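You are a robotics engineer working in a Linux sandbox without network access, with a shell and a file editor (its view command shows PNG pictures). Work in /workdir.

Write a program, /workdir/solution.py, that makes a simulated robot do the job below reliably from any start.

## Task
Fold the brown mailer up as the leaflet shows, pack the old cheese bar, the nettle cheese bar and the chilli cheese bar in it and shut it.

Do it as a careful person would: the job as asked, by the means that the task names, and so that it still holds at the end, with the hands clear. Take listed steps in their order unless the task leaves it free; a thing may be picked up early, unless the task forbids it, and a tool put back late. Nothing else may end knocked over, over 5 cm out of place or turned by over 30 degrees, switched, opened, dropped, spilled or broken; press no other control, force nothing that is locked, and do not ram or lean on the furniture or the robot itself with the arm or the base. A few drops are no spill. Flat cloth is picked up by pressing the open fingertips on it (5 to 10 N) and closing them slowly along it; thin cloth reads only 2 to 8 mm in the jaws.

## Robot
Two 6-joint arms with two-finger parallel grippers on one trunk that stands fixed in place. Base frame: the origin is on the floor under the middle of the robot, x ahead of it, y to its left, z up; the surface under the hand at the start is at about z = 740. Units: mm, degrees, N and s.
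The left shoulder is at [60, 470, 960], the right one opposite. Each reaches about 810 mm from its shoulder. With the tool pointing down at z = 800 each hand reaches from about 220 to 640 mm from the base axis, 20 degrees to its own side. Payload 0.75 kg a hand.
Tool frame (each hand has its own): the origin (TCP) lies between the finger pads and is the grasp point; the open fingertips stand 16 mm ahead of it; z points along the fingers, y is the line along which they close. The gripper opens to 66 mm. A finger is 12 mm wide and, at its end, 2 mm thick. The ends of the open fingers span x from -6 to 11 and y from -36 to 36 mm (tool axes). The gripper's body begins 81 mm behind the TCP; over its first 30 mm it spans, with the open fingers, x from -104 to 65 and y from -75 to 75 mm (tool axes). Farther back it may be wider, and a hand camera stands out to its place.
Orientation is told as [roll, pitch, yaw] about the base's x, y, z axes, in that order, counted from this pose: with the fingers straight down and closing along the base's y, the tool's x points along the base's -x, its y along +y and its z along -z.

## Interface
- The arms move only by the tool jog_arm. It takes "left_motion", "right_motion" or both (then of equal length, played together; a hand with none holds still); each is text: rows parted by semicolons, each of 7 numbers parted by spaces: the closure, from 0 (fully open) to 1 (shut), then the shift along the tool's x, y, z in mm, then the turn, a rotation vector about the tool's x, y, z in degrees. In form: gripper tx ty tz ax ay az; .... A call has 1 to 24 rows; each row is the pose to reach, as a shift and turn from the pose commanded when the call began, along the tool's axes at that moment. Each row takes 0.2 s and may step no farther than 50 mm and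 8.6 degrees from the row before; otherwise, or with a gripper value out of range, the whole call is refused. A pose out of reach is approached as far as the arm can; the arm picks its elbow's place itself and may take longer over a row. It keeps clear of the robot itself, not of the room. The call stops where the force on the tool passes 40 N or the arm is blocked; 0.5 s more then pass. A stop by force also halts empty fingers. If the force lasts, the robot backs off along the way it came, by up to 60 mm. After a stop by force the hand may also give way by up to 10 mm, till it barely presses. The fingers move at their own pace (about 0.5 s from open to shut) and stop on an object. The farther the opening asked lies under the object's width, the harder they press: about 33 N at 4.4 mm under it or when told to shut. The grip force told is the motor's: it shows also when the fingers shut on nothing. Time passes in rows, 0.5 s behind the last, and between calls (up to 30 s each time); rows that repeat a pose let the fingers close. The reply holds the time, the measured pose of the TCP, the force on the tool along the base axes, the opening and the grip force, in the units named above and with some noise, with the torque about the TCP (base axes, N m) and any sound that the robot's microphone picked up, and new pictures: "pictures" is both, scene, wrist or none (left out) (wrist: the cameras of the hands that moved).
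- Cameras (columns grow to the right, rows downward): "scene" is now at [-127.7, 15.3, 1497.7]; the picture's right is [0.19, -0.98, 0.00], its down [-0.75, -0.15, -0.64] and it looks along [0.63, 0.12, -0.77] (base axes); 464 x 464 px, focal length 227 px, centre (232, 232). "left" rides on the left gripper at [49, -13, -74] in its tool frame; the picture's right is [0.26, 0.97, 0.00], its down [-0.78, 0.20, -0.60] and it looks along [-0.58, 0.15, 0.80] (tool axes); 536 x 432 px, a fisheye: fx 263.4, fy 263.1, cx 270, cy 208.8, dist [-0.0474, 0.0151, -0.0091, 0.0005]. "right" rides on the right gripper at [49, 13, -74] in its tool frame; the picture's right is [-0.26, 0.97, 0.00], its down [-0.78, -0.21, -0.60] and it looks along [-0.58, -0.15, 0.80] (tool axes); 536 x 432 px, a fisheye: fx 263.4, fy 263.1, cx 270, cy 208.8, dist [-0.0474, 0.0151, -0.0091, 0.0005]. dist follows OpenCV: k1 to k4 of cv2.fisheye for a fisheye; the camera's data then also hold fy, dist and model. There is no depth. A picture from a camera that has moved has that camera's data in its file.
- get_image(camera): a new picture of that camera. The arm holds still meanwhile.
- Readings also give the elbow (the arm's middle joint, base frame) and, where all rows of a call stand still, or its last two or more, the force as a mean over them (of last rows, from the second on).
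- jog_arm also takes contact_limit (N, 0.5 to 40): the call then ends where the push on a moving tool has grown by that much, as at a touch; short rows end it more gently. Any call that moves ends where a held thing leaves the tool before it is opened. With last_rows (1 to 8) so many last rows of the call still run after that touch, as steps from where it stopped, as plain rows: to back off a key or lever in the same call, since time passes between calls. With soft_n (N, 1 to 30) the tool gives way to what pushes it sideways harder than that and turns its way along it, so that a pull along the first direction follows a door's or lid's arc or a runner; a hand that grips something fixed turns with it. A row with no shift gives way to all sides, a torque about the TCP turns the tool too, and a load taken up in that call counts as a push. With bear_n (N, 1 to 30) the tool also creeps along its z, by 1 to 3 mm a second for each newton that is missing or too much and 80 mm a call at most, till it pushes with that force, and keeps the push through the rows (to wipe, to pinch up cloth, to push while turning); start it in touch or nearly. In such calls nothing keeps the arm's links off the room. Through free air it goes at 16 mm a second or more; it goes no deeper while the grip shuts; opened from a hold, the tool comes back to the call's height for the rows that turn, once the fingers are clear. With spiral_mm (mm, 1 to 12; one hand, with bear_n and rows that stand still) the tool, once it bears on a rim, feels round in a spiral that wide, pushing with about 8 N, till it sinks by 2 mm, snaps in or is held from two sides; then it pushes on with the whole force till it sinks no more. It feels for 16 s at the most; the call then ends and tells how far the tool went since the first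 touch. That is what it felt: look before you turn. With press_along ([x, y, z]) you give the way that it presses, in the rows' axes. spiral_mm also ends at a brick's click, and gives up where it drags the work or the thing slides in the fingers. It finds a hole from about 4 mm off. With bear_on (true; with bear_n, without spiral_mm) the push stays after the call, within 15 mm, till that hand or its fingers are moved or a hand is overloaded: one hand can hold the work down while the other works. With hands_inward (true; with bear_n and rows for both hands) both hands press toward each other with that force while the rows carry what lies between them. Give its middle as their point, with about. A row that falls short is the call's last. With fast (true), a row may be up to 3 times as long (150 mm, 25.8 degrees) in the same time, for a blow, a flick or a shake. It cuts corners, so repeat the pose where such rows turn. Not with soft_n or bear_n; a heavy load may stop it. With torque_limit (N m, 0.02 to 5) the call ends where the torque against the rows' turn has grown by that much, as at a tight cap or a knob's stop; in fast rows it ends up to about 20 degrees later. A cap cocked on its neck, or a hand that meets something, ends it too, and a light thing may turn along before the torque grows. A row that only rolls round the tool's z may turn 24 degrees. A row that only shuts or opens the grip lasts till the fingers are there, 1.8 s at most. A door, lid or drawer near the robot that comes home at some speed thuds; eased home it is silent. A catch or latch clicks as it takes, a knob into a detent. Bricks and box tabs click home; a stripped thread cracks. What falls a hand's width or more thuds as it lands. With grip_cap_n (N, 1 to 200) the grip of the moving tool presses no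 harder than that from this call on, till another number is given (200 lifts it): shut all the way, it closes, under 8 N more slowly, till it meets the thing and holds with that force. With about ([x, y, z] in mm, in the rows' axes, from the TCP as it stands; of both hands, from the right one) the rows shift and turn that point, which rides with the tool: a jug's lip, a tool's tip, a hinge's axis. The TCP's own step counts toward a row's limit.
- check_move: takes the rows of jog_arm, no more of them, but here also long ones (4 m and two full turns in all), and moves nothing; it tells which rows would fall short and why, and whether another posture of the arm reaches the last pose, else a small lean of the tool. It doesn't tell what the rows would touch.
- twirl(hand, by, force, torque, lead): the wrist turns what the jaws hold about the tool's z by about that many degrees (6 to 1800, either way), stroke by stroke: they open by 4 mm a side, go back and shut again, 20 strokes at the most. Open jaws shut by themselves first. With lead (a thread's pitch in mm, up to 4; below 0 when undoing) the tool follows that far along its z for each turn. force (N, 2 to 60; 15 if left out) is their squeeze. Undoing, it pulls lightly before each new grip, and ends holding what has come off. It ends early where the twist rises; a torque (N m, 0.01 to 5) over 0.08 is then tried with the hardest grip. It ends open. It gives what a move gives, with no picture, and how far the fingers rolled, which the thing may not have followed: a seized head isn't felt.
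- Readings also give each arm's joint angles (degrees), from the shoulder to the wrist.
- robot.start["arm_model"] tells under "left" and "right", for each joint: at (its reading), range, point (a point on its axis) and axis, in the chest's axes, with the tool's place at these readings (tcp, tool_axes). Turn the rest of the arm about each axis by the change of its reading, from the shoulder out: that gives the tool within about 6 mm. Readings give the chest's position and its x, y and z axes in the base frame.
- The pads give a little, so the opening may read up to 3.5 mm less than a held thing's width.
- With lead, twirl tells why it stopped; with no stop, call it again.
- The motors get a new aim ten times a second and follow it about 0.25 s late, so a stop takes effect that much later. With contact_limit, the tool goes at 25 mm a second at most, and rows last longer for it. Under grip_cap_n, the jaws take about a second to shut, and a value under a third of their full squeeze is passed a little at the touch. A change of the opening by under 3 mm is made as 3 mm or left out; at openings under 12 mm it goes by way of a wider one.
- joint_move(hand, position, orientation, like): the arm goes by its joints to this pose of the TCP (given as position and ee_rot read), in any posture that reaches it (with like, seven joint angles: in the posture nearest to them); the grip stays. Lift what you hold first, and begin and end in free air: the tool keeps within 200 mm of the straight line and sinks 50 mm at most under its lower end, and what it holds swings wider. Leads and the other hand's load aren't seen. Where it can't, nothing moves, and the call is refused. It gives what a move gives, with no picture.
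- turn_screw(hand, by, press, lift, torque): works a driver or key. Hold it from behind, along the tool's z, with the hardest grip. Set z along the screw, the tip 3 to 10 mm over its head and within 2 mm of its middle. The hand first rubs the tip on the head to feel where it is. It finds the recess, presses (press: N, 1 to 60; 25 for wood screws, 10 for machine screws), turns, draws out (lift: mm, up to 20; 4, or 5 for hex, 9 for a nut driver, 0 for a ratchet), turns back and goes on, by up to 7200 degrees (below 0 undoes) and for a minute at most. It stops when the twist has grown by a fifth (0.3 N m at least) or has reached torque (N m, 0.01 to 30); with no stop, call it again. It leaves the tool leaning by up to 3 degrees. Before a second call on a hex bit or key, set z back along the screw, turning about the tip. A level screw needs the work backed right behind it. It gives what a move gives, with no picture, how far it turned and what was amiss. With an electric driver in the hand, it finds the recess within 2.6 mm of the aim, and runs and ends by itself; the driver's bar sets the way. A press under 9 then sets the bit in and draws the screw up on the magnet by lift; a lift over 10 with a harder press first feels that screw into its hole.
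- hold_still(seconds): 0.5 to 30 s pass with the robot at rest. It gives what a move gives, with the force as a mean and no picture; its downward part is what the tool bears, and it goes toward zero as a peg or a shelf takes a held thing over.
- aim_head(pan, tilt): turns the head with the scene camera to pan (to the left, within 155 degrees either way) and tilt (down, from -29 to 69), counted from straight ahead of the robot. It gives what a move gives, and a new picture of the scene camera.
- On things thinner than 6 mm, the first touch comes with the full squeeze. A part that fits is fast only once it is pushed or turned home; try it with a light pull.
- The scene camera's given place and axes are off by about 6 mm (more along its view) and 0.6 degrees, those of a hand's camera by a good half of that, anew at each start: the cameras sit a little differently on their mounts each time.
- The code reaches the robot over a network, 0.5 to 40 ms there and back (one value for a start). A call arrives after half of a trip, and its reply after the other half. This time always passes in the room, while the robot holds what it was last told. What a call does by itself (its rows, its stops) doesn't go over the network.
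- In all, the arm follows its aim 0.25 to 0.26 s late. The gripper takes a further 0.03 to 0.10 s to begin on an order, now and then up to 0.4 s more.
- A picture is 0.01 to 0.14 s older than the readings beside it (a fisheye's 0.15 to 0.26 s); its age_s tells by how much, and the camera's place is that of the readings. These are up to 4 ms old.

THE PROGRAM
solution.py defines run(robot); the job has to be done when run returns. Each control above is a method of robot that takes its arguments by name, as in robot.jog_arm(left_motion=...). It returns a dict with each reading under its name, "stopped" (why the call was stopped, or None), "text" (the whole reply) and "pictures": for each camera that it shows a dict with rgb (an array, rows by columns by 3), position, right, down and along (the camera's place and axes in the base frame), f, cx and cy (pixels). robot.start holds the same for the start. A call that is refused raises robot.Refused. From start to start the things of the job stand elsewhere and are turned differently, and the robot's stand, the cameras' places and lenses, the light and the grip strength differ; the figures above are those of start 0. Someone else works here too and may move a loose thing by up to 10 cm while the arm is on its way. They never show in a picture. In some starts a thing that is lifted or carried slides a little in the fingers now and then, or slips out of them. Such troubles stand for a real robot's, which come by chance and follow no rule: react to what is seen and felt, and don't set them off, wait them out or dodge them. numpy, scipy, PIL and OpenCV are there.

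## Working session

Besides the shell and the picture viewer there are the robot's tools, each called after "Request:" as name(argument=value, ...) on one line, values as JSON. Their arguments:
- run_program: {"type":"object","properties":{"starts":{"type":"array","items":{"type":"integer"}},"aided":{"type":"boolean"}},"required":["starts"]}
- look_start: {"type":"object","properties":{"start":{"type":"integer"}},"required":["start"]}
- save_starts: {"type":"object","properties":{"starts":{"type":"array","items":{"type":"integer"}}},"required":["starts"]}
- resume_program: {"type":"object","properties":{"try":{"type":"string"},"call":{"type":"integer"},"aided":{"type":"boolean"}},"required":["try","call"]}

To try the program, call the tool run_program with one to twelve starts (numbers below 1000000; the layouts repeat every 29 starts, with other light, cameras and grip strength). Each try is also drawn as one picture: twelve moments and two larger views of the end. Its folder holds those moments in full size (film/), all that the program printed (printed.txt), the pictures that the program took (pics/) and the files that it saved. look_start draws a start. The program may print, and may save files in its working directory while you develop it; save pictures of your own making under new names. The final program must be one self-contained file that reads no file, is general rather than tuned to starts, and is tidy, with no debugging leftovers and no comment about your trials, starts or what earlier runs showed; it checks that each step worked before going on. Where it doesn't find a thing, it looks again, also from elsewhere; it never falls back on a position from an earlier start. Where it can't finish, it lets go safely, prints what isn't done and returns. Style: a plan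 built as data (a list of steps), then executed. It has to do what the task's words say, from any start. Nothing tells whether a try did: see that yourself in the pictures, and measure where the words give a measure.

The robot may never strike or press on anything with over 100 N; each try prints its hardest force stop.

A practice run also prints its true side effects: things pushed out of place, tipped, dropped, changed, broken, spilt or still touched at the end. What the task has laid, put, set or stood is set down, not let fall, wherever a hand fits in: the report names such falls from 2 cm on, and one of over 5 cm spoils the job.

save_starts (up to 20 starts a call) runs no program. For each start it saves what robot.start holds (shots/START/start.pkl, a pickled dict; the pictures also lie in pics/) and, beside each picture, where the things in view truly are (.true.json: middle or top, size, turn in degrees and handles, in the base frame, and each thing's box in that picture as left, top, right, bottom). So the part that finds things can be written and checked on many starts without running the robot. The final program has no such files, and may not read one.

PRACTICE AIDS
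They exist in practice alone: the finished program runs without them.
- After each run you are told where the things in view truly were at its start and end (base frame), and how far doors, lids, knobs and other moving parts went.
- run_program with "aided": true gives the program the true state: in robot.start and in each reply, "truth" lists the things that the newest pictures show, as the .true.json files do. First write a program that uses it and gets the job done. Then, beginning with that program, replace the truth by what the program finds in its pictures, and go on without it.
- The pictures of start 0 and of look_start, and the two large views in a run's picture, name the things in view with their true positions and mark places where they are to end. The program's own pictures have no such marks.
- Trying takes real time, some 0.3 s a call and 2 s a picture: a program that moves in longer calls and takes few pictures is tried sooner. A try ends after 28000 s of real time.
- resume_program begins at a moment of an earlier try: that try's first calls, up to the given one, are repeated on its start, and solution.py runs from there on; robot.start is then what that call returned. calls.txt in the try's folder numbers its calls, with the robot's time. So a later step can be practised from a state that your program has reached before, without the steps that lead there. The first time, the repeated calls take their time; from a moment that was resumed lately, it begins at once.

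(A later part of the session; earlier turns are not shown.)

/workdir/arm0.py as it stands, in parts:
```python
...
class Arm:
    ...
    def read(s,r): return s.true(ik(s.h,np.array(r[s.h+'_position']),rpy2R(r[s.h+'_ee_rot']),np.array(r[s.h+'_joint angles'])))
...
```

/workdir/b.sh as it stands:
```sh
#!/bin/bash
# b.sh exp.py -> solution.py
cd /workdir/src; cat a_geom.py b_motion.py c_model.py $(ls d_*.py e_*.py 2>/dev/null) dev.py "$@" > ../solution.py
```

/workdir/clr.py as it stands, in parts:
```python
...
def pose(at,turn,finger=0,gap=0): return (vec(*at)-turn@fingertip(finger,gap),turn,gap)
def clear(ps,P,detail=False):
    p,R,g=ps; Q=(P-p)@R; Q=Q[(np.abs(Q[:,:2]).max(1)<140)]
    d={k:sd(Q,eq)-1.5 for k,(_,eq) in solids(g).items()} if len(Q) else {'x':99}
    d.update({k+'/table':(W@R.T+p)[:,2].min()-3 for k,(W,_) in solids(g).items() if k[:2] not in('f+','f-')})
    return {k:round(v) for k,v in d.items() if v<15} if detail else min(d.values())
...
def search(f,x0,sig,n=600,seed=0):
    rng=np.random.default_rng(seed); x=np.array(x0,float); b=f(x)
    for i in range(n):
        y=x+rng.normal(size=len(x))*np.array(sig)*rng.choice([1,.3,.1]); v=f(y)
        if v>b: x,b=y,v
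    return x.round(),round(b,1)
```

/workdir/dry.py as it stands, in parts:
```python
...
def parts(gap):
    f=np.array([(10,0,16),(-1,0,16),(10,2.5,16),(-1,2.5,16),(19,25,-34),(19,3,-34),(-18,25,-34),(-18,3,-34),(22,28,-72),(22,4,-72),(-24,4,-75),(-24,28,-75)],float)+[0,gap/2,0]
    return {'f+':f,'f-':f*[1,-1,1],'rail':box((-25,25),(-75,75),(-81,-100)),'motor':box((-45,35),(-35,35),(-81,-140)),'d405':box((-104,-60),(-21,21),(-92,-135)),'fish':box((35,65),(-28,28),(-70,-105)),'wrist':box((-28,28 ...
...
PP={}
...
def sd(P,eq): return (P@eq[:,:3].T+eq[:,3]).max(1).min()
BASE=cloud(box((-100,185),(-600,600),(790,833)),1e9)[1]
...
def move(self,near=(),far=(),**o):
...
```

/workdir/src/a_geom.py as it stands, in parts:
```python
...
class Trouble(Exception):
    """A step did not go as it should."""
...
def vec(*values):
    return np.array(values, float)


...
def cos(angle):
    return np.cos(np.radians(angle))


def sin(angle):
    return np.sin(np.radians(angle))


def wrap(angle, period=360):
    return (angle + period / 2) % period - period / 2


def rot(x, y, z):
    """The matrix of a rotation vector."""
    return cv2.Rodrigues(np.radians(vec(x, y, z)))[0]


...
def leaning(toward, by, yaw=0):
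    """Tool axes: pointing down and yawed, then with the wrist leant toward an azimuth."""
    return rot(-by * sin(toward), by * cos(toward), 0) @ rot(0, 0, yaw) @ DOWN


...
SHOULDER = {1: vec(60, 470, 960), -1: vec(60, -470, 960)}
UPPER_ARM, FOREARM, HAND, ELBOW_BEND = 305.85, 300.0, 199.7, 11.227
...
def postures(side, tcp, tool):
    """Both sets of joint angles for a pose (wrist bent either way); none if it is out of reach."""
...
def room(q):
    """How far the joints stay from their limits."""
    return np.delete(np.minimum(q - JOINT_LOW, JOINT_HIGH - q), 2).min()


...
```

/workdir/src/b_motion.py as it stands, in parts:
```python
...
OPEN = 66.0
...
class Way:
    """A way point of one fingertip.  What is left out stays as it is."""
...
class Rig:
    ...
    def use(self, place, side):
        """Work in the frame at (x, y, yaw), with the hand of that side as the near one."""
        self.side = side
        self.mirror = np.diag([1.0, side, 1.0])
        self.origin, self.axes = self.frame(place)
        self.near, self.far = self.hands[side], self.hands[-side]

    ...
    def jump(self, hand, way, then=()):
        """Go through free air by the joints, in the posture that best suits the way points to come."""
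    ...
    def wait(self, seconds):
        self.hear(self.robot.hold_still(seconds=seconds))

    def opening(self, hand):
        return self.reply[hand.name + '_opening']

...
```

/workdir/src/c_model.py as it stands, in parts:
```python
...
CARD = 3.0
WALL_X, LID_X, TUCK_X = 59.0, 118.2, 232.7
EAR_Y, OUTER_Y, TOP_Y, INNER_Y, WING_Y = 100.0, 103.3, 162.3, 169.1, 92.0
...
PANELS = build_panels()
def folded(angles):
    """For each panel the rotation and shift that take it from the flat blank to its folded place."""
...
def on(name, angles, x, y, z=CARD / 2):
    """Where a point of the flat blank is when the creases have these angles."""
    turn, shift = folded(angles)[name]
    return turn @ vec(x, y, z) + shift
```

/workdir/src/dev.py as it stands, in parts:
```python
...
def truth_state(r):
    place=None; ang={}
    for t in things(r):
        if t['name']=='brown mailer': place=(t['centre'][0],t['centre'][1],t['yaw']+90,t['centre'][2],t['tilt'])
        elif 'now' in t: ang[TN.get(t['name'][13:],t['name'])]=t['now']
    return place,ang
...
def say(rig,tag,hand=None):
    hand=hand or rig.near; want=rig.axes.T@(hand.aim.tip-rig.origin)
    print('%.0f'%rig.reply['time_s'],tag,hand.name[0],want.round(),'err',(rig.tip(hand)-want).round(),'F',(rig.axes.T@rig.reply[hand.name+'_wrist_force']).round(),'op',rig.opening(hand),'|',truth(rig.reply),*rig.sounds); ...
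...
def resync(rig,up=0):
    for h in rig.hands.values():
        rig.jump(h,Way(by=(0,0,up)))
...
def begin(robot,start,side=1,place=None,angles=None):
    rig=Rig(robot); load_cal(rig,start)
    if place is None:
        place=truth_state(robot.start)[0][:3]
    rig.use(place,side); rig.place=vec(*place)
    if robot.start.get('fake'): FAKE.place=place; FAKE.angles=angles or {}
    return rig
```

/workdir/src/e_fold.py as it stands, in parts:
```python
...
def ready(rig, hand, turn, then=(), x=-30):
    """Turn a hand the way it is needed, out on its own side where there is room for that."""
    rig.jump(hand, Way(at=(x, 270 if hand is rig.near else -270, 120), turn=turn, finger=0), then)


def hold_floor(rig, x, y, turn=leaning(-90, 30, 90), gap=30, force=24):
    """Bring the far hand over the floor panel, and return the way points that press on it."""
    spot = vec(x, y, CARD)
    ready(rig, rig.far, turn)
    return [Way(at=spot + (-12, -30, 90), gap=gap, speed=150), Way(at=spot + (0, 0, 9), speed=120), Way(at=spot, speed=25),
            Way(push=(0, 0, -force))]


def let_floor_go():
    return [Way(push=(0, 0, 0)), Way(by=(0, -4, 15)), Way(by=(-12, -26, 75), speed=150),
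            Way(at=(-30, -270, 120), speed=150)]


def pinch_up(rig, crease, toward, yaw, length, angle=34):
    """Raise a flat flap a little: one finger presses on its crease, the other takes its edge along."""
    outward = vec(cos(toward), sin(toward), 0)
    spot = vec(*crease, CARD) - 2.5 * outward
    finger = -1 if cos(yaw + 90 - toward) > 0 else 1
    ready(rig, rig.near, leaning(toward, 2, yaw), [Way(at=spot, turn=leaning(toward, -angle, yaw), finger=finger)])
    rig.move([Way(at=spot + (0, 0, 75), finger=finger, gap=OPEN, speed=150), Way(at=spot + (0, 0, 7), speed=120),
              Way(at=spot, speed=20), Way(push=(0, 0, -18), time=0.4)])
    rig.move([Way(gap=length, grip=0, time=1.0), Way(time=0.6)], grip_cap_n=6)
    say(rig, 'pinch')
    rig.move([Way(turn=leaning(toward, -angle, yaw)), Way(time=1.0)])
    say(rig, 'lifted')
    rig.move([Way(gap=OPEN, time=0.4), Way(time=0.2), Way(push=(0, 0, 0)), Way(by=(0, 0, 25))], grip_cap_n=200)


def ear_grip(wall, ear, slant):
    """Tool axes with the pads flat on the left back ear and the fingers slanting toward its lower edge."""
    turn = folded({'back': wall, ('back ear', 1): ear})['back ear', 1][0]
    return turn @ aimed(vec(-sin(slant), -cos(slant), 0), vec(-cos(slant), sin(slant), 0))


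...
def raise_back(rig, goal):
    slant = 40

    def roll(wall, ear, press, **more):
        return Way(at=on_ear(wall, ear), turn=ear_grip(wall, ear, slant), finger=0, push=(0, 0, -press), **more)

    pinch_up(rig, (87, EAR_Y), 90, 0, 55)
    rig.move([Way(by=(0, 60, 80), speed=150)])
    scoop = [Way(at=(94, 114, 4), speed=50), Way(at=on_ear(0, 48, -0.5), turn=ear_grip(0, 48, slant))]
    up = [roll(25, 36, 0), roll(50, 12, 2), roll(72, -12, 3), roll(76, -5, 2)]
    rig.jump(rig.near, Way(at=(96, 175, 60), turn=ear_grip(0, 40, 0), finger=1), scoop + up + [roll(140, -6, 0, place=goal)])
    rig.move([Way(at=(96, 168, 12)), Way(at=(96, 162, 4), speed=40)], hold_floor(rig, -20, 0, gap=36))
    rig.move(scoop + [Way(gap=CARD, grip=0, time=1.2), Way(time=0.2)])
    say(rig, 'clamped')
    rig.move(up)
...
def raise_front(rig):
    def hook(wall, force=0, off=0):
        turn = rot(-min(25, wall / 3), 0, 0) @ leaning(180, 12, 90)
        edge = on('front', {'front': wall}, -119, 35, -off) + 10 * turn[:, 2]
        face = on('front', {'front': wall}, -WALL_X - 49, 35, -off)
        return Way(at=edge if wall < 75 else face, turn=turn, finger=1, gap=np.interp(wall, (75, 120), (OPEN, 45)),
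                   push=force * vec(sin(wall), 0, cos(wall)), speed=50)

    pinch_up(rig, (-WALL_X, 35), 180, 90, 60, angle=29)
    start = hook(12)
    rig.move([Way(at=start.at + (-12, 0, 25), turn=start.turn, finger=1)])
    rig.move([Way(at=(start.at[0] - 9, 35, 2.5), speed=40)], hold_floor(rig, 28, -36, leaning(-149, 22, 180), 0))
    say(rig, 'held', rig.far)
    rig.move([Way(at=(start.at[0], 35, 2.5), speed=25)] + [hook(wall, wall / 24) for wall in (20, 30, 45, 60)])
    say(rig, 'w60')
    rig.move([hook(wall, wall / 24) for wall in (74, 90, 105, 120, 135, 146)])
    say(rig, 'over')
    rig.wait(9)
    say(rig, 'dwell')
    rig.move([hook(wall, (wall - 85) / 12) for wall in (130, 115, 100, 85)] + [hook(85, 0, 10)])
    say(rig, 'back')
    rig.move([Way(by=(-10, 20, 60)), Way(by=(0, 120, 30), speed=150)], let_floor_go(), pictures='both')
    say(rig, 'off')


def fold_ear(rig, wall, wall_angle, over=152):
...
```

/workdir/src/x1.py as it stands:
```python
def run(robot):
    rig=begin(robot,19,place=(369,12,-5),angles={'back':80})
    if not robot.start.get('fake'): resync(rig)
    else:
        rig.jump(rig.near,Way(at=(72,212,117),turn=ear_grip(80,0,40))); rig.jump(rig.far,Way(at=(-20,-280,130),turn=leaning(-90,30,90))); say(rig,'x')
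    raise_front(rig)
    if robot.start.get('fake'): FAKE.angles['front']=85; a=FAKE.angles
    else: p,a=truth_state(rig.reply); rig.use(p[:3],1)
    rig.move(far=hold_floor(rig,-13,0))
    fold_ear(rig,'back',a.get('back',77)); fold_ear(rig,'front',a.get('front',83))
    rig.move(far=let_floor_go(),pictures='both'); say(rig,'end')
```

Request:
run_program(starts=[19], aided=true)

```text
start 19: the program crashed; ended at 29 s after 17 calls; force stops 1, the hardest at 44 N; side effects: none; picture: runs/034_start19/film.png
truly, at the start (base frame, mm): brown mailer middle [370.0, 39.0, 741.0], turned -95.0 degrees; old cheese bar middle [411.0, 369.0, 749.0], turned -141.0 degrees; brown mailer inside top [374.0, 39.0, 743.0], turned -95.0 degrees; nettle cheese bar middle [654.0, 180.0, 749.0], turned -92.0 degrees; chilli cheese bar middle [436.0, -393.0, 749.0], turned 121.0 degrees; brown mailer left inner wall middle [387.0, 236.0, 741.0], turned to 0.0 degrees (shut 90.0, open 0.0); brown mailer left wall top middle [384.0, 204.0, 741.0], turned to 0.0 degrees (shut 90.0, open 0.0); brown mailer left outer wall middle [382.0, 172.0, 741.0], turned to -0.0 degrees (shut 90.0, open 0.0); brown mailer left back ear middle [468.0, 157.0, 741.0], turned to 0.0 degrees (shut 90.0, open 0.0); brown mailer left front ear middle [294.0, 172.0, 741.0], turned to -0.0 degrees (shut 90.0, open 0.0); brown mailer right wall top middle [356.0, -126.0, 741.0], turned to 0.0 degrees (shut 90.0, open 0.0); brown mailer right inner wall middle [353.0, -158.0, 741.0], turned to 0.0 degrees (shut 90.0, open 0.0); brown mailer right outer wall middle [359.0, -93.0, 741.0], turned to -0.0 degrees (shut 90.0, open 0.0); brown mailer right front ear middle [272.0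, -79.0, 741.0], turned to -0.0 degrees (shut 90.0, open 0.0); brown mailer left lid wing middle [556.0, 137.0, 741.0], turned to 0.0 degrees (shut 90.0, open 0.0); brown mailer right back ear middle [446.0, -94.0, 741.0], turned to 0.0 degrees (shut 90.0, open 0.0)
truly, at the end (base frame, mm): brown mailer middle [370.0, 32.0, 742.0], turned -94.0 degrees; old cheese bar middle [411.0, 369.0, 749.0], turned -141.0 degrees; brown mailer inside top [374.0, 32.0, 743.0], turned -94.0 degrees; nettle cheese bar middle [654.0, 180.0, 749.0], turned -92.0 degrees; chilli cheese bar middle [436.0, -393.0, 749.0], turned 121.0 degrees; brown mailer left inner wall middle [384.0, 230.0, 744.0], turned to 6.5 degrees (shut 90.0, open 0.0); brown mailer left wall top middle [382.0, 198.0, 742.0], turned to -1.0 degrees (shut 90.0, open 0.0); brown mailer left outer wall middle [379.0, 165.0, 742.0], turned to 0.0 degrees (shut 90.0, open 0.0); brown mailer left front ear middle [292.0, 164.0, 745.0], turned to 0.0 degrees (shut 90.0, open 0.0); brown mailer left back ear middle [466.0, 152.0, 742.0], turned to 0.0 degrees (shut 90.0, open 0.0); brown mailer right inner wall middle [356.0, -165.0, 742.0], turned to -0.0 degrees (shut 90.0, open 0.0); brown mailer right wall top middle [358.0, -133.0, 742.0], turned to -0.0 degrees (shut 90.0, open 0.0); brown mailer right outer wall middle [360.0, -100.0, 742.0], turned to 0.1 degrees (shut 90.0, open 0.0); brown mailer left lid wing middle [554.0, 133.0, 742.0], turned to -0.0 degrees (shut 90.0, open 0.0); brown mailer right front ear middle [274.0, -87.0, 745.0], turned to 0.0 degrees (shut 90.0, open 0.0); brown mailer front wall middle [282.0, 38.0, 745.0], turned to 7.2 degrees (shut 90.0, open 0.0)
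truly, parts that move: brown mailer left inner wall turns from 90 (shut) to 0 (open) degrees: 0 at the start, 0 to 37.5 on the way, 6.5 at the end; brown mailer left wall top turns from 90 (shut) to 0 (open) degrees: 0 at the start, -1 to 3.4 on the way, -1 at the end; brown mailer left outer wall turns from 90 (shut) to 0 (open) degrees: -0 at the start, -0.1 to 0.4 on the way, 0 at the end; brown mailer left back ear turns from 90 (shut) to 0 (open) degrees: 0 at the start, 0 to 0 on the way, 0 at the end; brown mailer left front ear turns from 90 (shut) to 0 (open) degrees: -0 at the start, -0 to -0 on the way, 0 at the end; brown mailer right wall top turns from 90 (shut) to 0 (open) degrees: 0 at the start, 0 to 0 on the way, -0 at the end; brown mailer right inner wall turns from 90 (shut) to 0 (open) degrees: 0 at the start, 0 to 0 on the way, -0 at the end; brown mailer right outer wall turns from 90 (shut) to 0 (open) degrees: -0 at the start, -0 to 0.2 on the way, 0.1 at the end
front 15 27 (-1.9 f0.5 op58.9 13N) (8.4 f11.0 op58.5 16N) (16.3 f19.0 op58.2 14N) (24.4 f27.2 op57.8 14N) (34.8 f6.3 op16.1 0N)
M369,36 y-4 z742 t0 f=7
('inner', 1) 15 27 (-2.0 f0.3 op61.0 14N) (8.2 f10.5 op60.6 16N) (16.0 f16.6 op60.1 14N) (24.3 f25.5 op59.6 16N) (34.0 f37.5 op58.7 14N)
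Traceback (most recent call last):
  File "solution.py", line 618, in run
    rig.move([Way(gap=OPEN, time=0.4), Way(time=0.2), Way(push=(0, 0, 0)), Way(by=(0, 0, 25)),Way(by=(0,50,70))], grip_cap_n=200,pictures='both')
    ~~~~~~~~^^^^^^^^^^^^^^^^^^^^^^^^^^^^^^^^^^^^^^^^^^^^^^^^^^^^^^^^^^^^^^^^^^^^^^^^^^^^^^^^^^^^^^^^^^^^^^^^^^^^^^^^^^^^^^^^^^^^^^^^^^^^^^^^^^^^^
  File "solution.py", line 294, in move
    raise Trouble(self.reply['stopped'])
<run_path>.Trouble: stopped in row 2 (left hand): the force on the tool passed its limit at 44 N (the readings are from after the stop); the commanded pose is now the measured one
```

```bash
cd /workdir
python3 - <<'EOF'
s=open('src/e_fold.py').read()
a=s.index('def pinch_up'); b=s.index('def ear_grip')
s=s[:a]+'''def pinch_up(rig, crease, toward, yaw, length, angle, grip=13):
    """Bend a flat flap up a little: one finger presses by its crease, the other takes its edge along."""
    spot = vec(*crease, CARD) - 3.5 * vec(cos(toward), sin(toward), 0)
    finger = -1 if cos(yaw + 90 - toward) > 0 else 1
    level, tipped = leaning(toward, 2, yaw), leaning(toward, -angle, yaw)
    ready(rig, rig.near, level, [Way(at=spot, turn=tipped, finger=finger)])
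    rig.move([Way(at=spot + (0, 0, 75), finger=finger, gap=OPEN, speed=150)])
    for _ in range(3):
        rig.move([Way(at=spot + (0, 0, 25), turn=level, speed=120), Way(at=spot + (0, 0, 6)), Way(at=spot, speed=20),
                  Way(push=(0, 0, -11 - grip), time=0.4)])
        rig.move([Way(gap=length + 1, grip=length - 9), Way()], grip_cap_n=grip)
        say(rig, 'pinch')
        rig.move([Way(turn=tipped, time=angle / 9)])
        held = rig.opening(rig.near) > length - 7
        if held:
            rig.wait(4)
        say(rig, 'lifted')
        rig.move([Way(gap=OPEN, push=(0, 0, -6), time=0.4), Way(push=(0, 0, 0), time=0.4), Way(by=(0, 0, 25))], grip_cap_n=200)
        if held:
            return
    raise Trouble('a flap would not come up')


'''+s[b:]
s=s.replace("pinch_up(rig, (87, EAR_Y), 90, 0, 55)","pinch_up(rig, (87, EAR_Y), 90, 0, 55, 34, grip=8)")
s=s.replace("pinch_up(rig, (-WALL_X, 35), 180, 90, 60, angle=29)","pinch_up(rig, (-WALL_X, 35), 180, 90, 60, 27)")
s=s.replace("""                   push=force * vec(sin(wall), 0, cos(wall)), speed=50)""","""                   push=force * vec(sin(wall), 0, cos(wall)) + (np.interp(wall, (12, 20, 45, 70), (0, 5, 5, 0)), 0, 0), speed=40)""")
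open('src/e_fold.py','w').write(s)
EOF
./b.sh x1.py; python3 dry.py | cut -c1-260
```

```text
   x          t=8 #23  | 
   pinch      t=18 #42  | l reach470 q4[-3,-2] q5[49,59] q6[116,143]
   lifted     t=25 #50  | l reach534 q4[-1,19] q5[51,81] q6[125,141]
   held       t=37 #80 l.rail/base:0 l.rail/r.rail:6 r.fish/l:11 | l reach533 q4[-15,19] q5[37,83] q6[125,157] r reach480 q4[-24,-20] q5[26,38] q6[-108,-98]
   w60        t=40 #86 l.rail/r.rail:6 l.rail/base:7 l.fish/r.motor:10 r.fish/l:11 | l reach434 q4[-15,5] q5[23,37] q6[134,156]
   over       t=43 #92 l.fish/r.rail:7 r.fish/l:11 | l reach428 q4[11,24] q5[20,22] q6[111,128]
   dwell      t=52 #92  | 
   back       t=55 #97 r.fish/l:11 | l reach425 q4[20,23] q5[19,22] q6[112,119]
   off        t=58 #104 r.fish/l:11 | l reach392 q4[15,26] q5[20,31] q6[99,123] r reach480 q4[-24,-19] q5[25,38] q6[-112,-98]
   over       t=72 #143 l.f+/Lbe:-8 l.f-/Lbe:-6 l.rail/Lw:3 r.rail/l:7 l.d405/table:10 r.rail/f:10 l.rail/Lfe:11 | r reach473 q4[28,44] q5[24,33] q6[-89,-52] l reach453 q4[57,109] q5[16,62] q6[42,52]
   off        t=83 #150 r.rail/l:7 l.rail/Lw:9 r.rail/f:10 | l reach387 q4[70,108] q5[18,45] q6[42,53]
   over       t=91 #172 l.f-/Lfe:-7 l.f+/Lfe:-5 r.rail/l:7 r.rail/f:10 | l reach430 q4[41,60] q5[26,42] q6[65,79]
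   off        t=102 #179 r.rail/l:7 r.rail/f:10 | l reach426 q4[39,48] q5[32,43] q6[75,79]
   end        t=105 #187 r.rail/l:7 r.rail/f:10 | r reach473 q4[28,44] q5[24,35] q6[-93,-52]
```

Request:
resume_program(try="runs/025_start19", call=31, aided=true)

```text
start 19: the program ran to its end; ended at 167 s after 31 calls; force stops 0; side effects: none; picture: runs/035_start19/film.png
truly, at the start (base frame, mm): brown mailer middle [370.0, 39.0, 741.0], turned -95.0 degrees; old cheese bar middle [411.0, 369.0, 749.0], turned -141.0 degrees; brown mailer inside top [374.0, 39.0, 743.0], turned -95.0 degrees; nettle cheese bar middle [654.0, 180.0, 749.0], turned -92.0 degrees; chilli cheese bar middle [436.0, -393.0, 749.0], turned 121.0 degrees; brown mailer left inner wall middle [387.0, 236.0, 741.0], turned to 0.0 degrees (shut 90.0, open 0.0); brown mailer left wall top middle [384.0, 204.0, 741.0], turned to 0.0 degrees (shut 90.0, open 0.0); brown mailer left outer wall middle [382.0, 172.0, 741.0], turned to -0.0 degrees (shut 90.0, open 0.0); brown mailer left back ear middle [468.0, 157.0, 741.0], turned to 0.0 degrees (shut 90.0, open 0.0); brown mailer left front ear middle [294.0, 172.0, 741.0], turned to -0.0 degrees (shut 90.0, open 0.0); brown mailer right wall top middle [356.0, -126.0, 741.0], turned to 0.0 degrees (shut 90.0, open 0.0); brown mailer right inner wall middle [353.0, -158.0, 741.0], turned to 0.0 degrees (shut 90.0, open 0.0); brown mailer right outer wall middle [359.0, -93.0, 741.0], turned to -0.0 degrees (shut 90.0, open 0.0); brown mailer right front ear middle [272.0, -79.0, 741.0], turned to -0.0 degrees (shut 90.0, open 0.0); brown mailer left lid wing middle [556.0, 137.0, 741.0], turned to 0.0 degrees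 (shut 90.0, open 0.0); brown mailer right back ear middle [446.0, -94.0, 741.0], turned to 0.0 degrees (shut 90.0, open 0.0)
truly, at the end (base frame, mm): brown mailer middle [369.0, 13.0, 741.0], turned -95.0 degrees; old cheese bar middle [411.0, 369.0, 749.0], turned -141.0 degrees; brown mailer inside top [373.0, 13.0, 743.0], turned -95.0 degrees; nettle cheese bar middle [654.0, 180.0, 749.0], turned -92.0 degrees; chilli cheese bar middle [436.0, -393.0, 749.0], turned 121.0 degrees; brown mailer left inner wall middle [386.0, 211.0, 742.0], turned to 0.6 degrees (shut 90.0, open 0.0); brown mailer left wall top middle [383.0, 178.0, 742.0], turned to 0.4 degrees (shut 90.0, open 0.0); brown mailer left front ear middle [338.0, 114.0, 775.0], turned to 93.7 degrees (shut 90.0, open 0.0); brown mailer left outer wall middle [381.0, 146.0, 742.0], turned to 0.0 degrees (shut 90.0, open 0.0); brown mailer left back ear middle [423.0, 110.0, 778.0], turned to 88.0 degrees (shut 90.0, open 0.0); brown mailer right inner wall middle [353.0, -184.0, 742.0], turned to -0.0 degrees (shut 90.0, open 0.0); brown mailer left lid wing middle [483.0, 118.0, 850.0], turned to 0.1 degrees (shut 90.0, open 0.0); brown mailer right wall top middle [355.0, -152.0, 742.0], turned to -0.1 degrees (shut 90.0, open 0.0); brown mailer right front ear middle [290.0, -106.0, 768.0], turned to -8.0 degrees (shut 90.0, open 0.0); brown mailer right outer wall middle [358.0, -119.0, 742.0], turned to 0.1 degrees (shut 90.0, open 0.0); brown mailer right back ear middle [429.0, -118.0, 767.0], turned to -1.1 degrees (shut 90.0, open 0.0)
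truly, parts that move: brown mailer left inner wall turns from 90 (shut) to 0 (open) degrees: 0 at the start, 0 to 0.6 on the way, 0.6 at the end; brown mailer left wall top turns from 90 (shut) to 0 (open) degrees: 0 at the start, -0.7 to 0.5 on the way, 0.4 at the end; brown mailer left outer wall turns from 90 (shut) to 0 (open) degrees: -0 at the start, -0 to 1.8 on the way, 0 at the end; brown mailer left back ear turns from 90 (shut) to 0 (open) degrees: 0 at the start, 0 to 149 on the way, 88 at the end; brown mailer left front ear turns from 90 (shut) to 0 (open) degrees: -0 at the start, -20.4 to 158.1 on the way, 93.7 at the end; brown mailer right wall top turns from 90 (shut) to 0 (open) degrees: 0 at the start, -0.1 to 0 on the way, -0.1 at the end; brown mailer right inner wall turns from 90 (shut) to 0 (open) degrees: 0 at the start, 0 to 0 on the way, -0 at the end; brown mailer right outer wall turns from 90 (shut) to 0 (open) degrees: -0 at the start, -0 to 0.2 on the way, 0.1 at the end
80 pinch l [-56.  35.   3.] err [-3.  2. -2.] F [-5.  6. 26.] op 58.9 | M368,13 y-5 z742 t0 Lbe=3 b=77 f=2
88 lifted l [-56.  35.   3.] err [-3.  2. -1.] F [-8. 10. 29.] op 57.8 | M368,13 y-5 z741 t0 Lbe=3 b=77 f=31
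97 held r [ 28. -36.   3.] err [1. 1. 0.] F [-0.  0. 25.] op 0.0 | M369,12 y-5 z741 t0 b=77 f=13
100 w60 l [-88.  32.  44.] err [ 3.  1. -2.] F [ 2. -7. -6.] op 66.0 | M369,12 y-5 z741 t0 b=77 f=62
102 over l [-19.  35.  30.] err [-2. -1.  3.] F [-12.   7.  12.] op 45.6 | M369,12 y-5 z741 t0 Lbe=3 Lfe=-11 Rfe=-11 b=77 f=141
112 dwell l [-19.  35.  30.] err [-0. -1.  2.] F [-7.  4.  8.] op 45.8 | M369,12 y-5 z741 t0 Lbe=3 Lfe=-20 Rfe=-20 b=77 f=144
114 back l [-75.  35.  49.] err [ 0. -0.  0.] F [ 6. -6. -5.] op 60.9 | M369,12 y-5 z741 t0 Lbe=3 Lfe=-8 Rfe=-8 b=77 f=85
118 off l [-85. 175. 139.] err [-2. -1.  2.] F [ 5. -3. -2.] op 60.9 | M369,12 y-5 z741 t0 Lbe=3 Lfe=-8 Rfe=-8
132 over l [41. 67. 25.] err [2. 1. 3.] F [-4.  4.  4.] op 0.0 | M369,12 y-5 z741 t0 Lbe=147 Lfe=-8 Rfe=-8 b=68 f=85
144 off l [ 28. 197. 103.] err [-1. -2. -1.] F [ 6. -1. -5.] op 0.0 | M369,12 y-5 z741 t0 Lbe=88 Lfe=-8 Rfe=-8 b=67 f=85
152 over l [-39.  67.  23.] err [-5. -2.  0.] F [-6.  5.  3.] op 0.0 | M369,12 y-5 z741 t0 Lbe=88 Lfe=158 Rfe=-8 b=67 f=77
163 off l [-25. 197. 100.] err [-1. -0.  1.] F [ 7. -3. -4.] op 0.0 | M369,12 y-5 z741 t0 Lbe=88 Lfe=94 Rfe=-8 b=67 f=77
167 end l [-25. 197. 100.] err [-2.  0.  1.] F [ 6. -2. -3.] op 0.0 | M369,13 y-5 z741 t0 Lbe=88 Lfe=94 Rfe=-8
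```

```bash
cd /workdir && cat >> src/e_fold.py <<'EOF'
def side_angles(outer, top, inner):
    return {('outer', 1): outer, ('top', 1): top, ('inner', 1): inner}


def roll_side(rig):
    def hook(angles, overlap, force):
        total = sum(angles)
        lean = np.interp(total, (40, 140), (48, 38))
        slope = max(total, 117 - lean)
        edge = on(('inner', 1), side_angles(*angles), 0, 227.6, 0)
        return Way(at=edge - overlap * vec(0, cos(slope), sin(slope)) + 2 * vec(0, sin(slope), -cos(slope)),
                   turn=leaning(90, lean, 180), finger=1, gap=0, push=(0, -force, 0), speed=50)

    def straddle(angles, depth):
        inside = on(('inner', 1), side_angles(*angles), 0, INNER_Y + depth, 0)
        outside = on(('outer', 1), side_angles(*angles), 0, TOP_Y - depth, 0)
        span = outside - inside
        return Way(at=inside, turn=leaning(90, np.degrees(np.arctan2(-span[2], span[1])), 180), finger=1,
                   gap=np.linalg.norm(span), speed=40, time=0.6)

    pinch_up(rig, (0, INNER_Y), 90, 180, 58.5, 32)
    start = hook((0, 0, 11), 9, 0)
    rig.move([Way(by=(0, 30, 30)), Way(at=start.at + (0, 14, 25), turn=start.turn, finger=1, gap=0)])
    rig.move([Way(at=(0, start.at[1] + 10, 2.5), speed=40)], hold_floor(rig, -5, -30, leaning(-90, 30, -90)))
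    say(rig, 'held', rig.far)
    rig.move([Way(at=(0, start.at[1], 2.5), speed=25), hook((6, 1, 13), 10, 4), hook((20, 3, 17), 12, 4), hook((33, 9, 21), 14, 2)])
    say(rig, 'h63')
    rig.move([hook(angles, 17, 1) for angles in ((45, 17, 25), (55, 29, 30), (62, 41, 37))])
    say(rig, 'h140')
    rig.move([Way(gap=OPEN, push=(0, 0, 0), time=0.8), straddle((91, 50, 47), 38)])
    say(rig, 'straddle')
    rig.move([straddle((90, bend, bend), 38) for bend in (60, 70, 80, 86)], pictures='wrist')
    say(rig, 'nearly')
    rig.move([Way(at=(0, 99.9, 12), turn=leaning(90, 0, 180), finger=0, gap=20, speed=30), Way(gap=9, grip=0, time=0.6), Way()])
    say(rig, 'shut')
    rig.move([Way(gap=24, time=0.6), Way(time=0.4)])
    say(rig, 'open')
    rig.move([Way(by=(0, 0, 80)), Way(by=(0, 120, 30), speed=150)], let_floor_go(), pictures='both')
    say(rig, 'off')
EOF
cat > src/x1.py <<'EOF'
EXPECT={}
def run(robot):
    rig=begin(robot,19,place=(369,13,-5),angles={'back':68,'front':77,('back ear',1):88,('front ear',1):94})
    if not robot.start.get('fake'): resync(rig)
    else:
        rig.jump(rig.near,Way(at=(-25,197,100),turn=leaning(90,28,90))); rig.jump(rig.far,Way(at=(-30,-270,120),turn=leaning(-90,30,90))); say(rig,'x')
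    rig.use((369,13,-5),-1)
    rig.move(far=hold_floor(rig,-13,0))
    fold_ear(rig,'back',68); fold_ear(rig,'front',77)
    rig.move(far=let_floor_go(),pictures='both'); say(rig,'end')
    if robot.start.get('fake'): FAKE.angles.update({('back ear',-1):88,('front ear',-1):94})
    else: p,a=truth_state(rig.reply); rig.use(p[:3],-1)
    roll_side(rig)
EOF
./b.sh x1.py; python3 dry.py | cut -c1-260; tail -1 runs/035_start19/calls.txt
```

```text
   x          t=6 #23  | 
   over       t=26 #78 r.f-/Rbe:-7 l.fish/Lfe:-6 r.f+/Rbe:-5 l.fish/Lbe:2 r.d405/table:4 r.fish/Rw:11 l.rail/f:11 r.rail/Rw:12 | l reach465 q4[-144,-138] q5[-47,-31] q6[71,101] r reach406 q4[70,163] q5[6,48] q6[13,53]
   off        t=37 #85 l.fish/Lfe:-6 l.fish/Lbe:2 l.rail/f:11 | r reach381 q4[88,152] q5[9,30] q6[22,55]
   over       t=45 #107 l.fish/Lfe:-6 r.f+/Rfe:-6 l.fish/Lbe:2 r.rail/base:8 l.rail/f:11 | r reach421 q4[43,74] q5[13,30] q6[76,98]
   off        t=56 #114 l.fish/Lfe:-6 l.fish/Lbe:2 l.rail/f:11 | r reach416 q4[42,52] q5[19,29] q6[94,99]
   end        t=60 #122 l.fish/Lfe:-6 l.fish/Lbe:2 l.rail/f:11 | l reach465 q4[-144,-138] q5[-50,-31] q6[67,101]
   pinch      t=69 #138  | r reach401 q4[0,1] q5[36,48] q6[-132,-129]
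   lifted     t=77 #147 r.rail/Rfe:10 r.rail/Rbe:11 | r reach501 q4[-17,-1] q5[38,80] q6[-127,-113]
   TROUBLE    t=79 #158 r.rail/Rfe:10 r.rail/Rbe:11 | r reach500 q4[-18,98] q5[23,82] q6[-248,-113]
the right arm would meet a joint limit
62 166.9 s jog_arm
```

```bash
cd /workdir && cat >> clr.py <<'EOF'
PLACES=[(370,-15,-7),(370,15,7),(398,-15,7),(398,15,-7),(370,-15,7),(398,-15,-7)]
def kin_(poses,side=1,places=PLACES,flip=0):
    """poses in the blank frame -> (min q5, min room, max reach, base clearance)"""
    q5=[];rm=[];re=[];bs=[]
    for pl in places:
        B=rot(0,0,pl[2]); o=vec(*pl[:2],740); prev=None
        for p,R,g in poses:
            op=postures(side,o+B@p,B@R)
            if not op: return -99,-99,999,-99
            q=op[flip] if prev is None else prev+wrap(op[flip]-prev); prev=q
            q5.append(abs(q[5])); rm.append(room(q)); re.append(np.linalg.norm(o+B@(p-HAND*R[:,2])-SHOULDER[side]))
            bs.append(sd(np.concatenate(list(parts(g).values()))@(B@R).T+o+B@p,BASE))
    return min(q5),min(rm),max(re),min(bs)
def pts2(a,skip=()):
    F=folded(a); return np.concatenate([PP[n][::2]@F[n][0].T+F[n][1] for n in PANELS if n not in skip and n!='floor' and (PP[n][::40]@F[n][0].T+F[n][1])[:,2].max()>6])
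EOF
cat > tmp/s1.py <<'EOF'
exec(open('clr.py').read())
E=(0,45,90,120,150)
ST={(w,e):pts2({'back':w,'front':82,('back ear',1):e,('front ear',1):-5},[('back ear',1)]) for w in (74,86) for e in (0,)}
def earpts(w,e):
    F=folded({'back':w,('back ear',1):e})['back ear',1]; return PP['back ear',1][::2]@F[0].T+F[1]
EP={(w,e):earpts(w,e) for w in (74,86) for e in E}
def poses(x,w):
    t0,t1,l0,l1,y0,y1,r,d=x; out=[]
    for e in E:
        I=lambda a,b:np.interp(e,(30,150),(a,b)); a={'back':w,('back ear',1):e}
        out.append(pose(on(('back ear',1),a,59+r,100+d,-3),leaning(I(t0,t1),I(l0,l1),I(y0,y1))))
    return out
def f(x,show=False):
    if not(12<=x[6]<=38 and 34<=x[7]<=44): return -99
    c=[];ce=[]
    for w in (74,86):
        for e,ps in zip(E,poses(x,w)):
            c.append(clear(ps,ST[w,0])); ce.append(clear(ps,EP[w,e]))
            if show: print(w,e,clear(ps,ST[w,0],1),round(ce[-1]))
    k=kin_(poses(x,80))
    if show: print(k)
    return min(min(c),(min(ce)+8)*1.5,(k[0]-10),k[1]-5,k[3])
x0=(90,122,48,42,90,122,19,40); print(f(x0,1))
for x0 in ((90,122,48,42,90,122,19,40),(90,100,48,45,-90,-80,19,40),(110,160,40,20,90,90,19,40)):
    x,b=search(f,x0,(10,10,6,6,20,20,5,3),350); print(x,b)
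EOF
time python3 tmp/s1.py
```

```text
74 0 {'fish': 14, 'd405/table': 7} -5
74 45 {} -2
74 90 {} 0
74 120 {} 0
74 150 {'rail': 8} 0
86 0 {'fish': 14, 'd405/table': 9} -5
86 45 {'fish': 9, 'd405/table': 13} -1
86 90 {} -1
86 120 {'rail': 12} 0
86 150 {'f-': 13, 'rail': 2, 'motor': 14, 'fish': 8} -1
(np.float64(6.155824928481152), np.float64(-1.9930887724426327), np.float64(484.8734276831932), np.float64(82.4342328830528))
-6.993088772442633
[ 98. 114.  48.  51.  91. 120.  26.  44.] 5.9
[ 95. 110.  46.  56. -80. -60.  18.  41.] 5.4
[104. 168.  36.  24.  66.  56.  22.  41.] -0.6
real	0m28.443s
user	0m28.255s
sys	0m0.106s
```

```bash
cd /workdir && cat > tmp/s1.py <<'EOF'
exec(open('clr.py').read())
E=(-25,0,45,90,120,155)
K=('front ear',1)
ST={w:pts2({'back':80,'front':w,('back ear',1):88,K:-5},[K]) for w in (76,87)}
def earpts(w,e):
    F=folded({'front':w,K:e})[K]; return PP[K][::2]@F[0].T+F[1]
EP={(w,e):earpts(w,e) for w in ST for e in E}
def poses(x,w):
    t0,t1,l0,l1,y0,y1,r,d=x; out=[]
    for e in E:
        I=lambda a,b:np.interp(e,(30,150),(a,b)); a={'front':w,K:e}
        out.append(pose(on(K,a,-59-r,100+d,-3),leaning(I(t0,t1),I(l0,l1),I(y0,y1))))
    return out
def f(x,show=False):
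    if not(12<=x[6]<=30 and 36<=x[7]<=43): return -99
    c=[];ce=[]
    for w in ST:
        for e,ps in zip(E,poses(x,w)):
            c.append(clear(ps,ST[w])); ce.append(clear(ps,EP[w,e]))
            if show: print(w,e,clear(ps,ST[w],1),round(ce[-1]),end='; ')
    k=kin_(poses(x,80))
    if show: print(np.round(k))
    return min(min(c),(min(ce[1:6]+ce[7:])+8)*2,(k[0]-10),k[1]-5,k[3])
x0=(90,72,28,28,90,72,19,40); print(f(x0,1))
for x0 in (x0,(80,60,35,35,90,60,22,40)):
    x,b=search(f,x0,(10,10,6,6,20,20,5,3),300); print(x,b); f(x,1)
EOF
time python3 tmp/s1.py
```

```text
76 -25 {} -8; 76 0 {} -4; 76 45 {} -7; 76 90 {} -2; 76 120 {'f-': 13, 'rail': 12} -1; 76 155 {'f+': 12, 'f-': 14} -1; 87 -25 {} -4; 87 0 {} -5; 87 45 {} -4; 87 90 {'f-': 13, 'rail': 13} -2; 87 120 {'f-': 7, 'rail': 8} -2; 87 155 {'f+': 4, 'f-': 10, 'rail': 14} -4; [ 15.  28. 473.   3.]
1.8500260989132116
[86. 70. 33. 31. 77. 75. 30. 39.] 7.0
76 -25 {} -6; 76 0 {} -3; 76 45 {} -4; 76 90 {} -2; 76 120 {'rail': 14} -1; 76 155 {'f+': 14, 'f-': 14} -1; 87 -25 {} -6; 87 0 {} -5; 87 45 {} -2; 87 90 {'rail': 12} -1; 87 120 {'f-': 11, 'rail': 7} -1; 87 155 {'f+': 8, 'f-': 14, 'rail': 14} -2; [ 19.  29. 471.  10.]
[88. 67. 31. 35. 74. 28. 29. 36.] 6.1
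76 -25 {} -7; 76 0 {} -4; 76 45 {} -5; 76 90 {} -1; 76 120 {} -1; 76 155 {'f+': 9, 'f-': 10, 'd405': 13} -1; 87 -25 {} -7; 87 0 {} -5; 87 45 {} -3; 87 90 {'rail': 9} -1; 87 120 {'f-': 8, 'rail': 12} -1; 87 155 {'f+': 6, 'f-': 10, 'd405': 10} -1; [ 17.  28. 476.  13.]
real	0m12.929s
user	0m12.681s
sys	0m0.163s
```

```bash
cd /workdir && cat > tmp/s2.py <<'EOF'
exec(open('clr.py').read())
BASEA=lambda w,far:{'back':w,'front':w,('back ear',1):90,('front ear',1):92,('back ear',-1):90,('front ear',-1):92,('outer',-1):far,('top',-1):far,('inner',-1):far}
SK=[('outer',1),('top',1),('inner',1)]
def side_poses(X,m0,m1,m2):
    out=[]
    for an,o in (((0,0,11),9),((20,3,17),12),((45,17,25),17),((62,41,37),17)):
        t=sum(an); lean=np.interp(t,(40,140),(48,38)); sl=max(t,117-lean); e=on(('inner',1),side_angles(*an),X,227.6,0)
        out.append(pose(e-o*vec(0,cos(sl),sin(sl)),leaning(90,lean,0)@rot(0,-m0,0),-1,0))
    out.append(pose(e-o*vec(0,cos(sl),sin(sl)),leaning(90,lean,0)@rot(0,-m0,0),-1,66))
    for an in ((91,50,47),(90,60,60),(90,70,70),(90,80,80),(90,88,88)):
        i=on(('inner',1),side_angles(*an),X,INNER_Y+38,0); u=on(('outer',1),side_angles(*an),X,TOP_Y-38,0); s=u-i
        out.append(pose(i,leaning(90,np.degrees(np.arctan2(-s[2],s[1])),0)@rot(0,-np.interp(an[1],(50,70,88),(m0,m1,m2)),0),-1,np.linalg.norm(s)))
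    out.append(pose((X,100,12),leaning(90,0,0)@rot(0,-m2,0),0,20))
    return out
if __name__=='__main__' and len(sys.argv)<2:
  ST={w:pts2(BASEA(w,0),SK+[('back ear',1),('front ear',1)]) for w in (76,89)}
  for x in ((-30,0,8,14),(-30,-5,10,16),(-25,-8,12,18),(-20,0,14,22)):
    P=side_poses(*x); print(x,np.round(kin_(P)),[round(kin_([p])[0]) for p in P])
    print('  ',[clear(p,ST[89],1) for p in P])
EOF
python3 tmp/s2.py
```

```text
(-30, 0, 8, 14) [ 16.  31. 467.  52.] [43, 39, 29, 24, 24, 23, 16, 19, 30, 37, 38]
   [{'rail/table': 9}, {}, {}, {}, {}, {'d405': -5}, {'d405': -10}, {'f-': 12, 'd405': -2}, {'f+': 13, 'f-': 8, 'd405': 4}, {'f+': 9, 'f-': 5, 'd405': 9}, {'f+': 12, 'f-': 1, 'd405': 9}]
(-30, -5, 10, 16) [ 17.  29. 464.  49.] [44, 42, 35, 31, 31, 29, 18, 17, 29, 35, 36]
   [{'rail/table': 7}, {}, {}, {}, {}, {'d405': -8}, {'d405': -13}, {'f-': 11, 'd405': 2}, {'f+': 13, 'f-': 6, 'd405': 8}, {'f+': 8, 'f-': 3, 'd405': 12}, {'f+': 11, 'f-': -1, 'd405': 12}]
(-25, -8, 12, 18) [ 16.  27. 463.  50.] [46, 45, 39, 36, 35, 33, 19, 16, 27, 33, 34]
   [{'rail/table': 6}, {}, {}, {}, {}, {'d405': -8}, {'d405': -16}, {'f-': 14, 'd405': 1}, {'f+': 14, 'f-': 9, 'd405': 7}, {'f+': 9, 'f-': 6, 'd405': 12}, {'f+': 12, 'f-': 1, 'd405': 12}]
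(-20, 0, 14, 22) [ 13.  30. 459.  49.] [42, 40, 30, 26, 25, 24, 13, 15, 24, 31, 32]
   [{'rail/table': 9}, {}, {}, {}, {}, {'d405': -5}, {'d405': -13}, {'d405': 1}, {'f-': 11, 'd405': 9}, {'f+': 10, 'f-': 7}, {'f+': 12, 'f-': 2}]
```

```bash
cd /workdir && cat > tmp/s2.py <<'EOF'
exec(open('clr.py').read())
BASEA=lambda w,far:{'back':w,'front':w,('back ear',1):90,('front ear',1):92,('back ear',-1):90,('front ear',-1):92,('outer',-1):far,('top',-1):far,('inner',-1):far}
SK=[('outer',1),('top',1),('inner',1)]
def side_poses(X,m0,m1,m2,s0,s1):
    out=[]
    def T(lean,b): return leaning(90,lean,0)@rot(0,0,-np.interp(b,(60,75,88),(s0,s1,0)))@rot(0,-np.interp(b,(60,75,88),(m0,m1,m2)),0)
    for an,o in (((0,0,11),9),((20,3,17),12),((45,17,25),17),((62,41,37),17)):
        t=sum(an); lean=np.interp(t,(40,140),(48,38)); sl=max(t,117-lean); e=on(('inner',1),side_angles(*an),X,227.6,0)
        out.append(pose(e-o*vec(0,cos(sl),sin(sl)),T(lean,0),-1,0))
    out.append(pose(e-o*vec(0,cos(sl),sin(sl)),T(lean,0),-1,66))
    for an in ((91,50,47),(90,60,60),(90,68,68),(90,75,75),(90,82,82),(90,88,88)):
        i=on(('inner',1),side_angles(*an),X,INNER_Y+38,0); u=on(('outer',1),side_angles(*an),X,TOP_Y-38,0); s=u-i
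        out.append(pose(i,T(np.degrees(np.arctan2(-s[2],s[1])),an[1]),-1,np.linalg.norm(s)))
    out.append(pose((X,100,12),T(0,90),0,20))
    return out
if len(sys.argv)<2:
  ST={w:pts2(BASEA(w,0),SK+[('back ear',1),('front ear',1)]) for w in (76,88)}
  def f(x,show=False):
    if not (-32<=x[0]<=10 and abs(x[4])<=22 and abs(x[5])<=14): return -99
    P=side_poses(*x); k=kin_(P); c=[clear(p,ST[88]) for p in P]
    if show: print(x,np.round(k),[round(kin_([p])[0]) for p in P]); print('  ',[clear(p,ST[88],1) for p in P])
    return min(min(c),k[0]-10,k[1]-5)
  for x0 in ((-26,0,10,16,15,10),(-15,0,14,22,20,10)):
    x,b=search(f,x0,(5,5,5,5,5,5),200); print(b); f(x,1)
EOF
python3 tmp/s2.py
```

```text
6.6
[-21.   4.  26.  18.  22.   7.] [ 17.  31. 465.  38.] [40, 36, 25, 20, 19, 17, 17, 17, 17, 25, 34, 35]
   [{'rail/table': 8}, {}, {}, {}, {}, {'f+': 8}, {'f+': 13, 'd405': 7}, {'f+': 12, 'd405': 7}, {'f+': 10, 'f-': 6}, {'f+': 11, 'f-': 8}, {'f+': 11, 'f-': 10, 'd405': 11}, {'f+': 13, 'f-': 6, 'd405': 11}]
5.5
[-25.   5.  20.  14.  19.   9.] [ 15.  30. 469.  42.] [40, 35, 23, 18, 17, 16, 15, 17, 21, 29, 37, 38]
   [{'rail/table': 8}, {}, {}, {}, {}, {'f+': 8, 'd405': 14}, {'f+': 11, 'd405': 6}, {'f+': 11, 'f-': 15, 'd405': 6}, {'f+': 9, 'f-': 8}, {'f+': 11, 'f-': 9, 'd405': 11}, {'f+': 10, 'f-': 10, 'd405': 7}, {'f+': 14, 'f-': 6, 'd405': 7}]
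```

```bash
cd /workdir && cat > tmp/s3.py <<'EOF'
import sys; sys.argv.append('x')
exec(open('tmp/s2.py').read())
N=side_poses(-24,0,18,18,20,8)[4:]
for e in (90,150):
    I=lambda a,b:np.interp(e,(30,150),(a,b))
    N.append(pose(on(('back ear',1),{'back':80,('back ear',1):e},59+26,144,-3),leaning(I(98,114),I(48,51),I(91,120))))
    N.append(pose(on(('front ear',1),{'front':80,('front ear',1):e},-59-28,139,-3),leaning(I(86,70),I(33,31),76)))
S=np.concatenate([pts2(BASEA(88,90)),pts2(BASEA(76,0))[::2]])
def f(x,show=False):
    X,Y,t,l,dy,g=x
    if not(20<=g<=40 and abs(dy)<1 and l>=0): return -99
    p=pose((X,Y,3),leaning(t,l,t+OFF),0,g); k=kin_([p],-1); c=clear(p,S); h=min(hh(p,n) for n in N[::1])
    if show: print(x,np.round(k),clear(p,S,1),[round(hh(p,n)) for n in N])
    return min(c,h,k[0]-10,k[1]-5,(590-k[2])/2)
for OFF in (180,0):
    x,b=search(f,(-10,-10,-90,20,0,30),(8,15,10,6,0,5),120); print(OFF,b); f(x,1)
EOF
time python3 tmp/s3.py
```

```text
180 1.0
[  -9.  -41. -107.   22.    0.   25.] [ 22.  27. 476.  77.] {'f+': 1, 'f-': 3, 'rail': 1, 'motor': 14, 'fish': 3} [58, 39, 33, 27, 17, 13, 16, 17, 68, 61, 37, 24]
0 2.6
[-17. -13. -90.  19.   0.  26.] [ 33.  22. 507.  84.] {'f-': 3, 'rail': 2, 'motor': 11} [70, 37, 37, 30, 25, 18, 14, 9, 77, 62, 50, 33]
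real	0m4.617s
user	0m4.630s
sys	0m0.088s
```

```bash
cd /workdir && python3 - <<'EOF'
s=open('tmp/s3.py').read()
s=s[:s.index('def f(x')]+'''
def f(x,show=False):
    X,Y,t,l,yw=x
    p=pose((X,Y,3),leaning(t,l,yw),0,0); k=kin_([p],-1); c=clear(p,S); h=min(hh(p,n) for n in N[::1])
    if show: print(x,np.round(k),clear(p,S,1),[round(hh(p,n)) for n in N])
    return min(c,h,k[0]-8,k[1]-5,(590-k[2])/2,k[3])
for x0 in ((-10,-25,-110,25,-90),(-10,-30,-130,25,180),(-10,-30,-130,25,-140),(-10,-30,-110,20,60)):
    x,b=search(f,x0,(8,15,15,6,20),250); print(b); f(x,1)
'''
open('tmp/s3.py','w').write(s)
EOF
time python3 tmp/s3.py
```

```text
9.3
[ -19.  -16. -102.   18.  -90.] [ 30.  24. 501.  75.] {'f-': 9, 'rail': 10, 'motor': 12} [72, 35, 38, 27, 24, 17, 14, 9, 78, 63, 49, 34]
12.7
[  -3.  -38. -119.   17.  180.] [ 29.  25. 491.  43.] {'f+': 12, 'fish': 13} [77, 45, 44, 29, 27, 19, 16, 13, 83, 62, 50, 31]
12.6
[ -11.  -39. -103.   14. -178.] [ 34.  24. 499.  47.] {'f+': 13, 'fish': 13} [77, 45, 44, 30, 25, 19, 16, 13, 81, 60, 49, 28]
5.5
[ -15.  -41. -126.   12.   68.] [ 38.  23. 508.  74.] {'f+': 5, 'f-': 15, 'rail': 6, 'fish': 12} [39, 20, 21, 9, 7, 7, 9, 8, 56, 34, 27, 8]
real	0m16.063s
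user	0m15.798s
sys	0m0.143s
```

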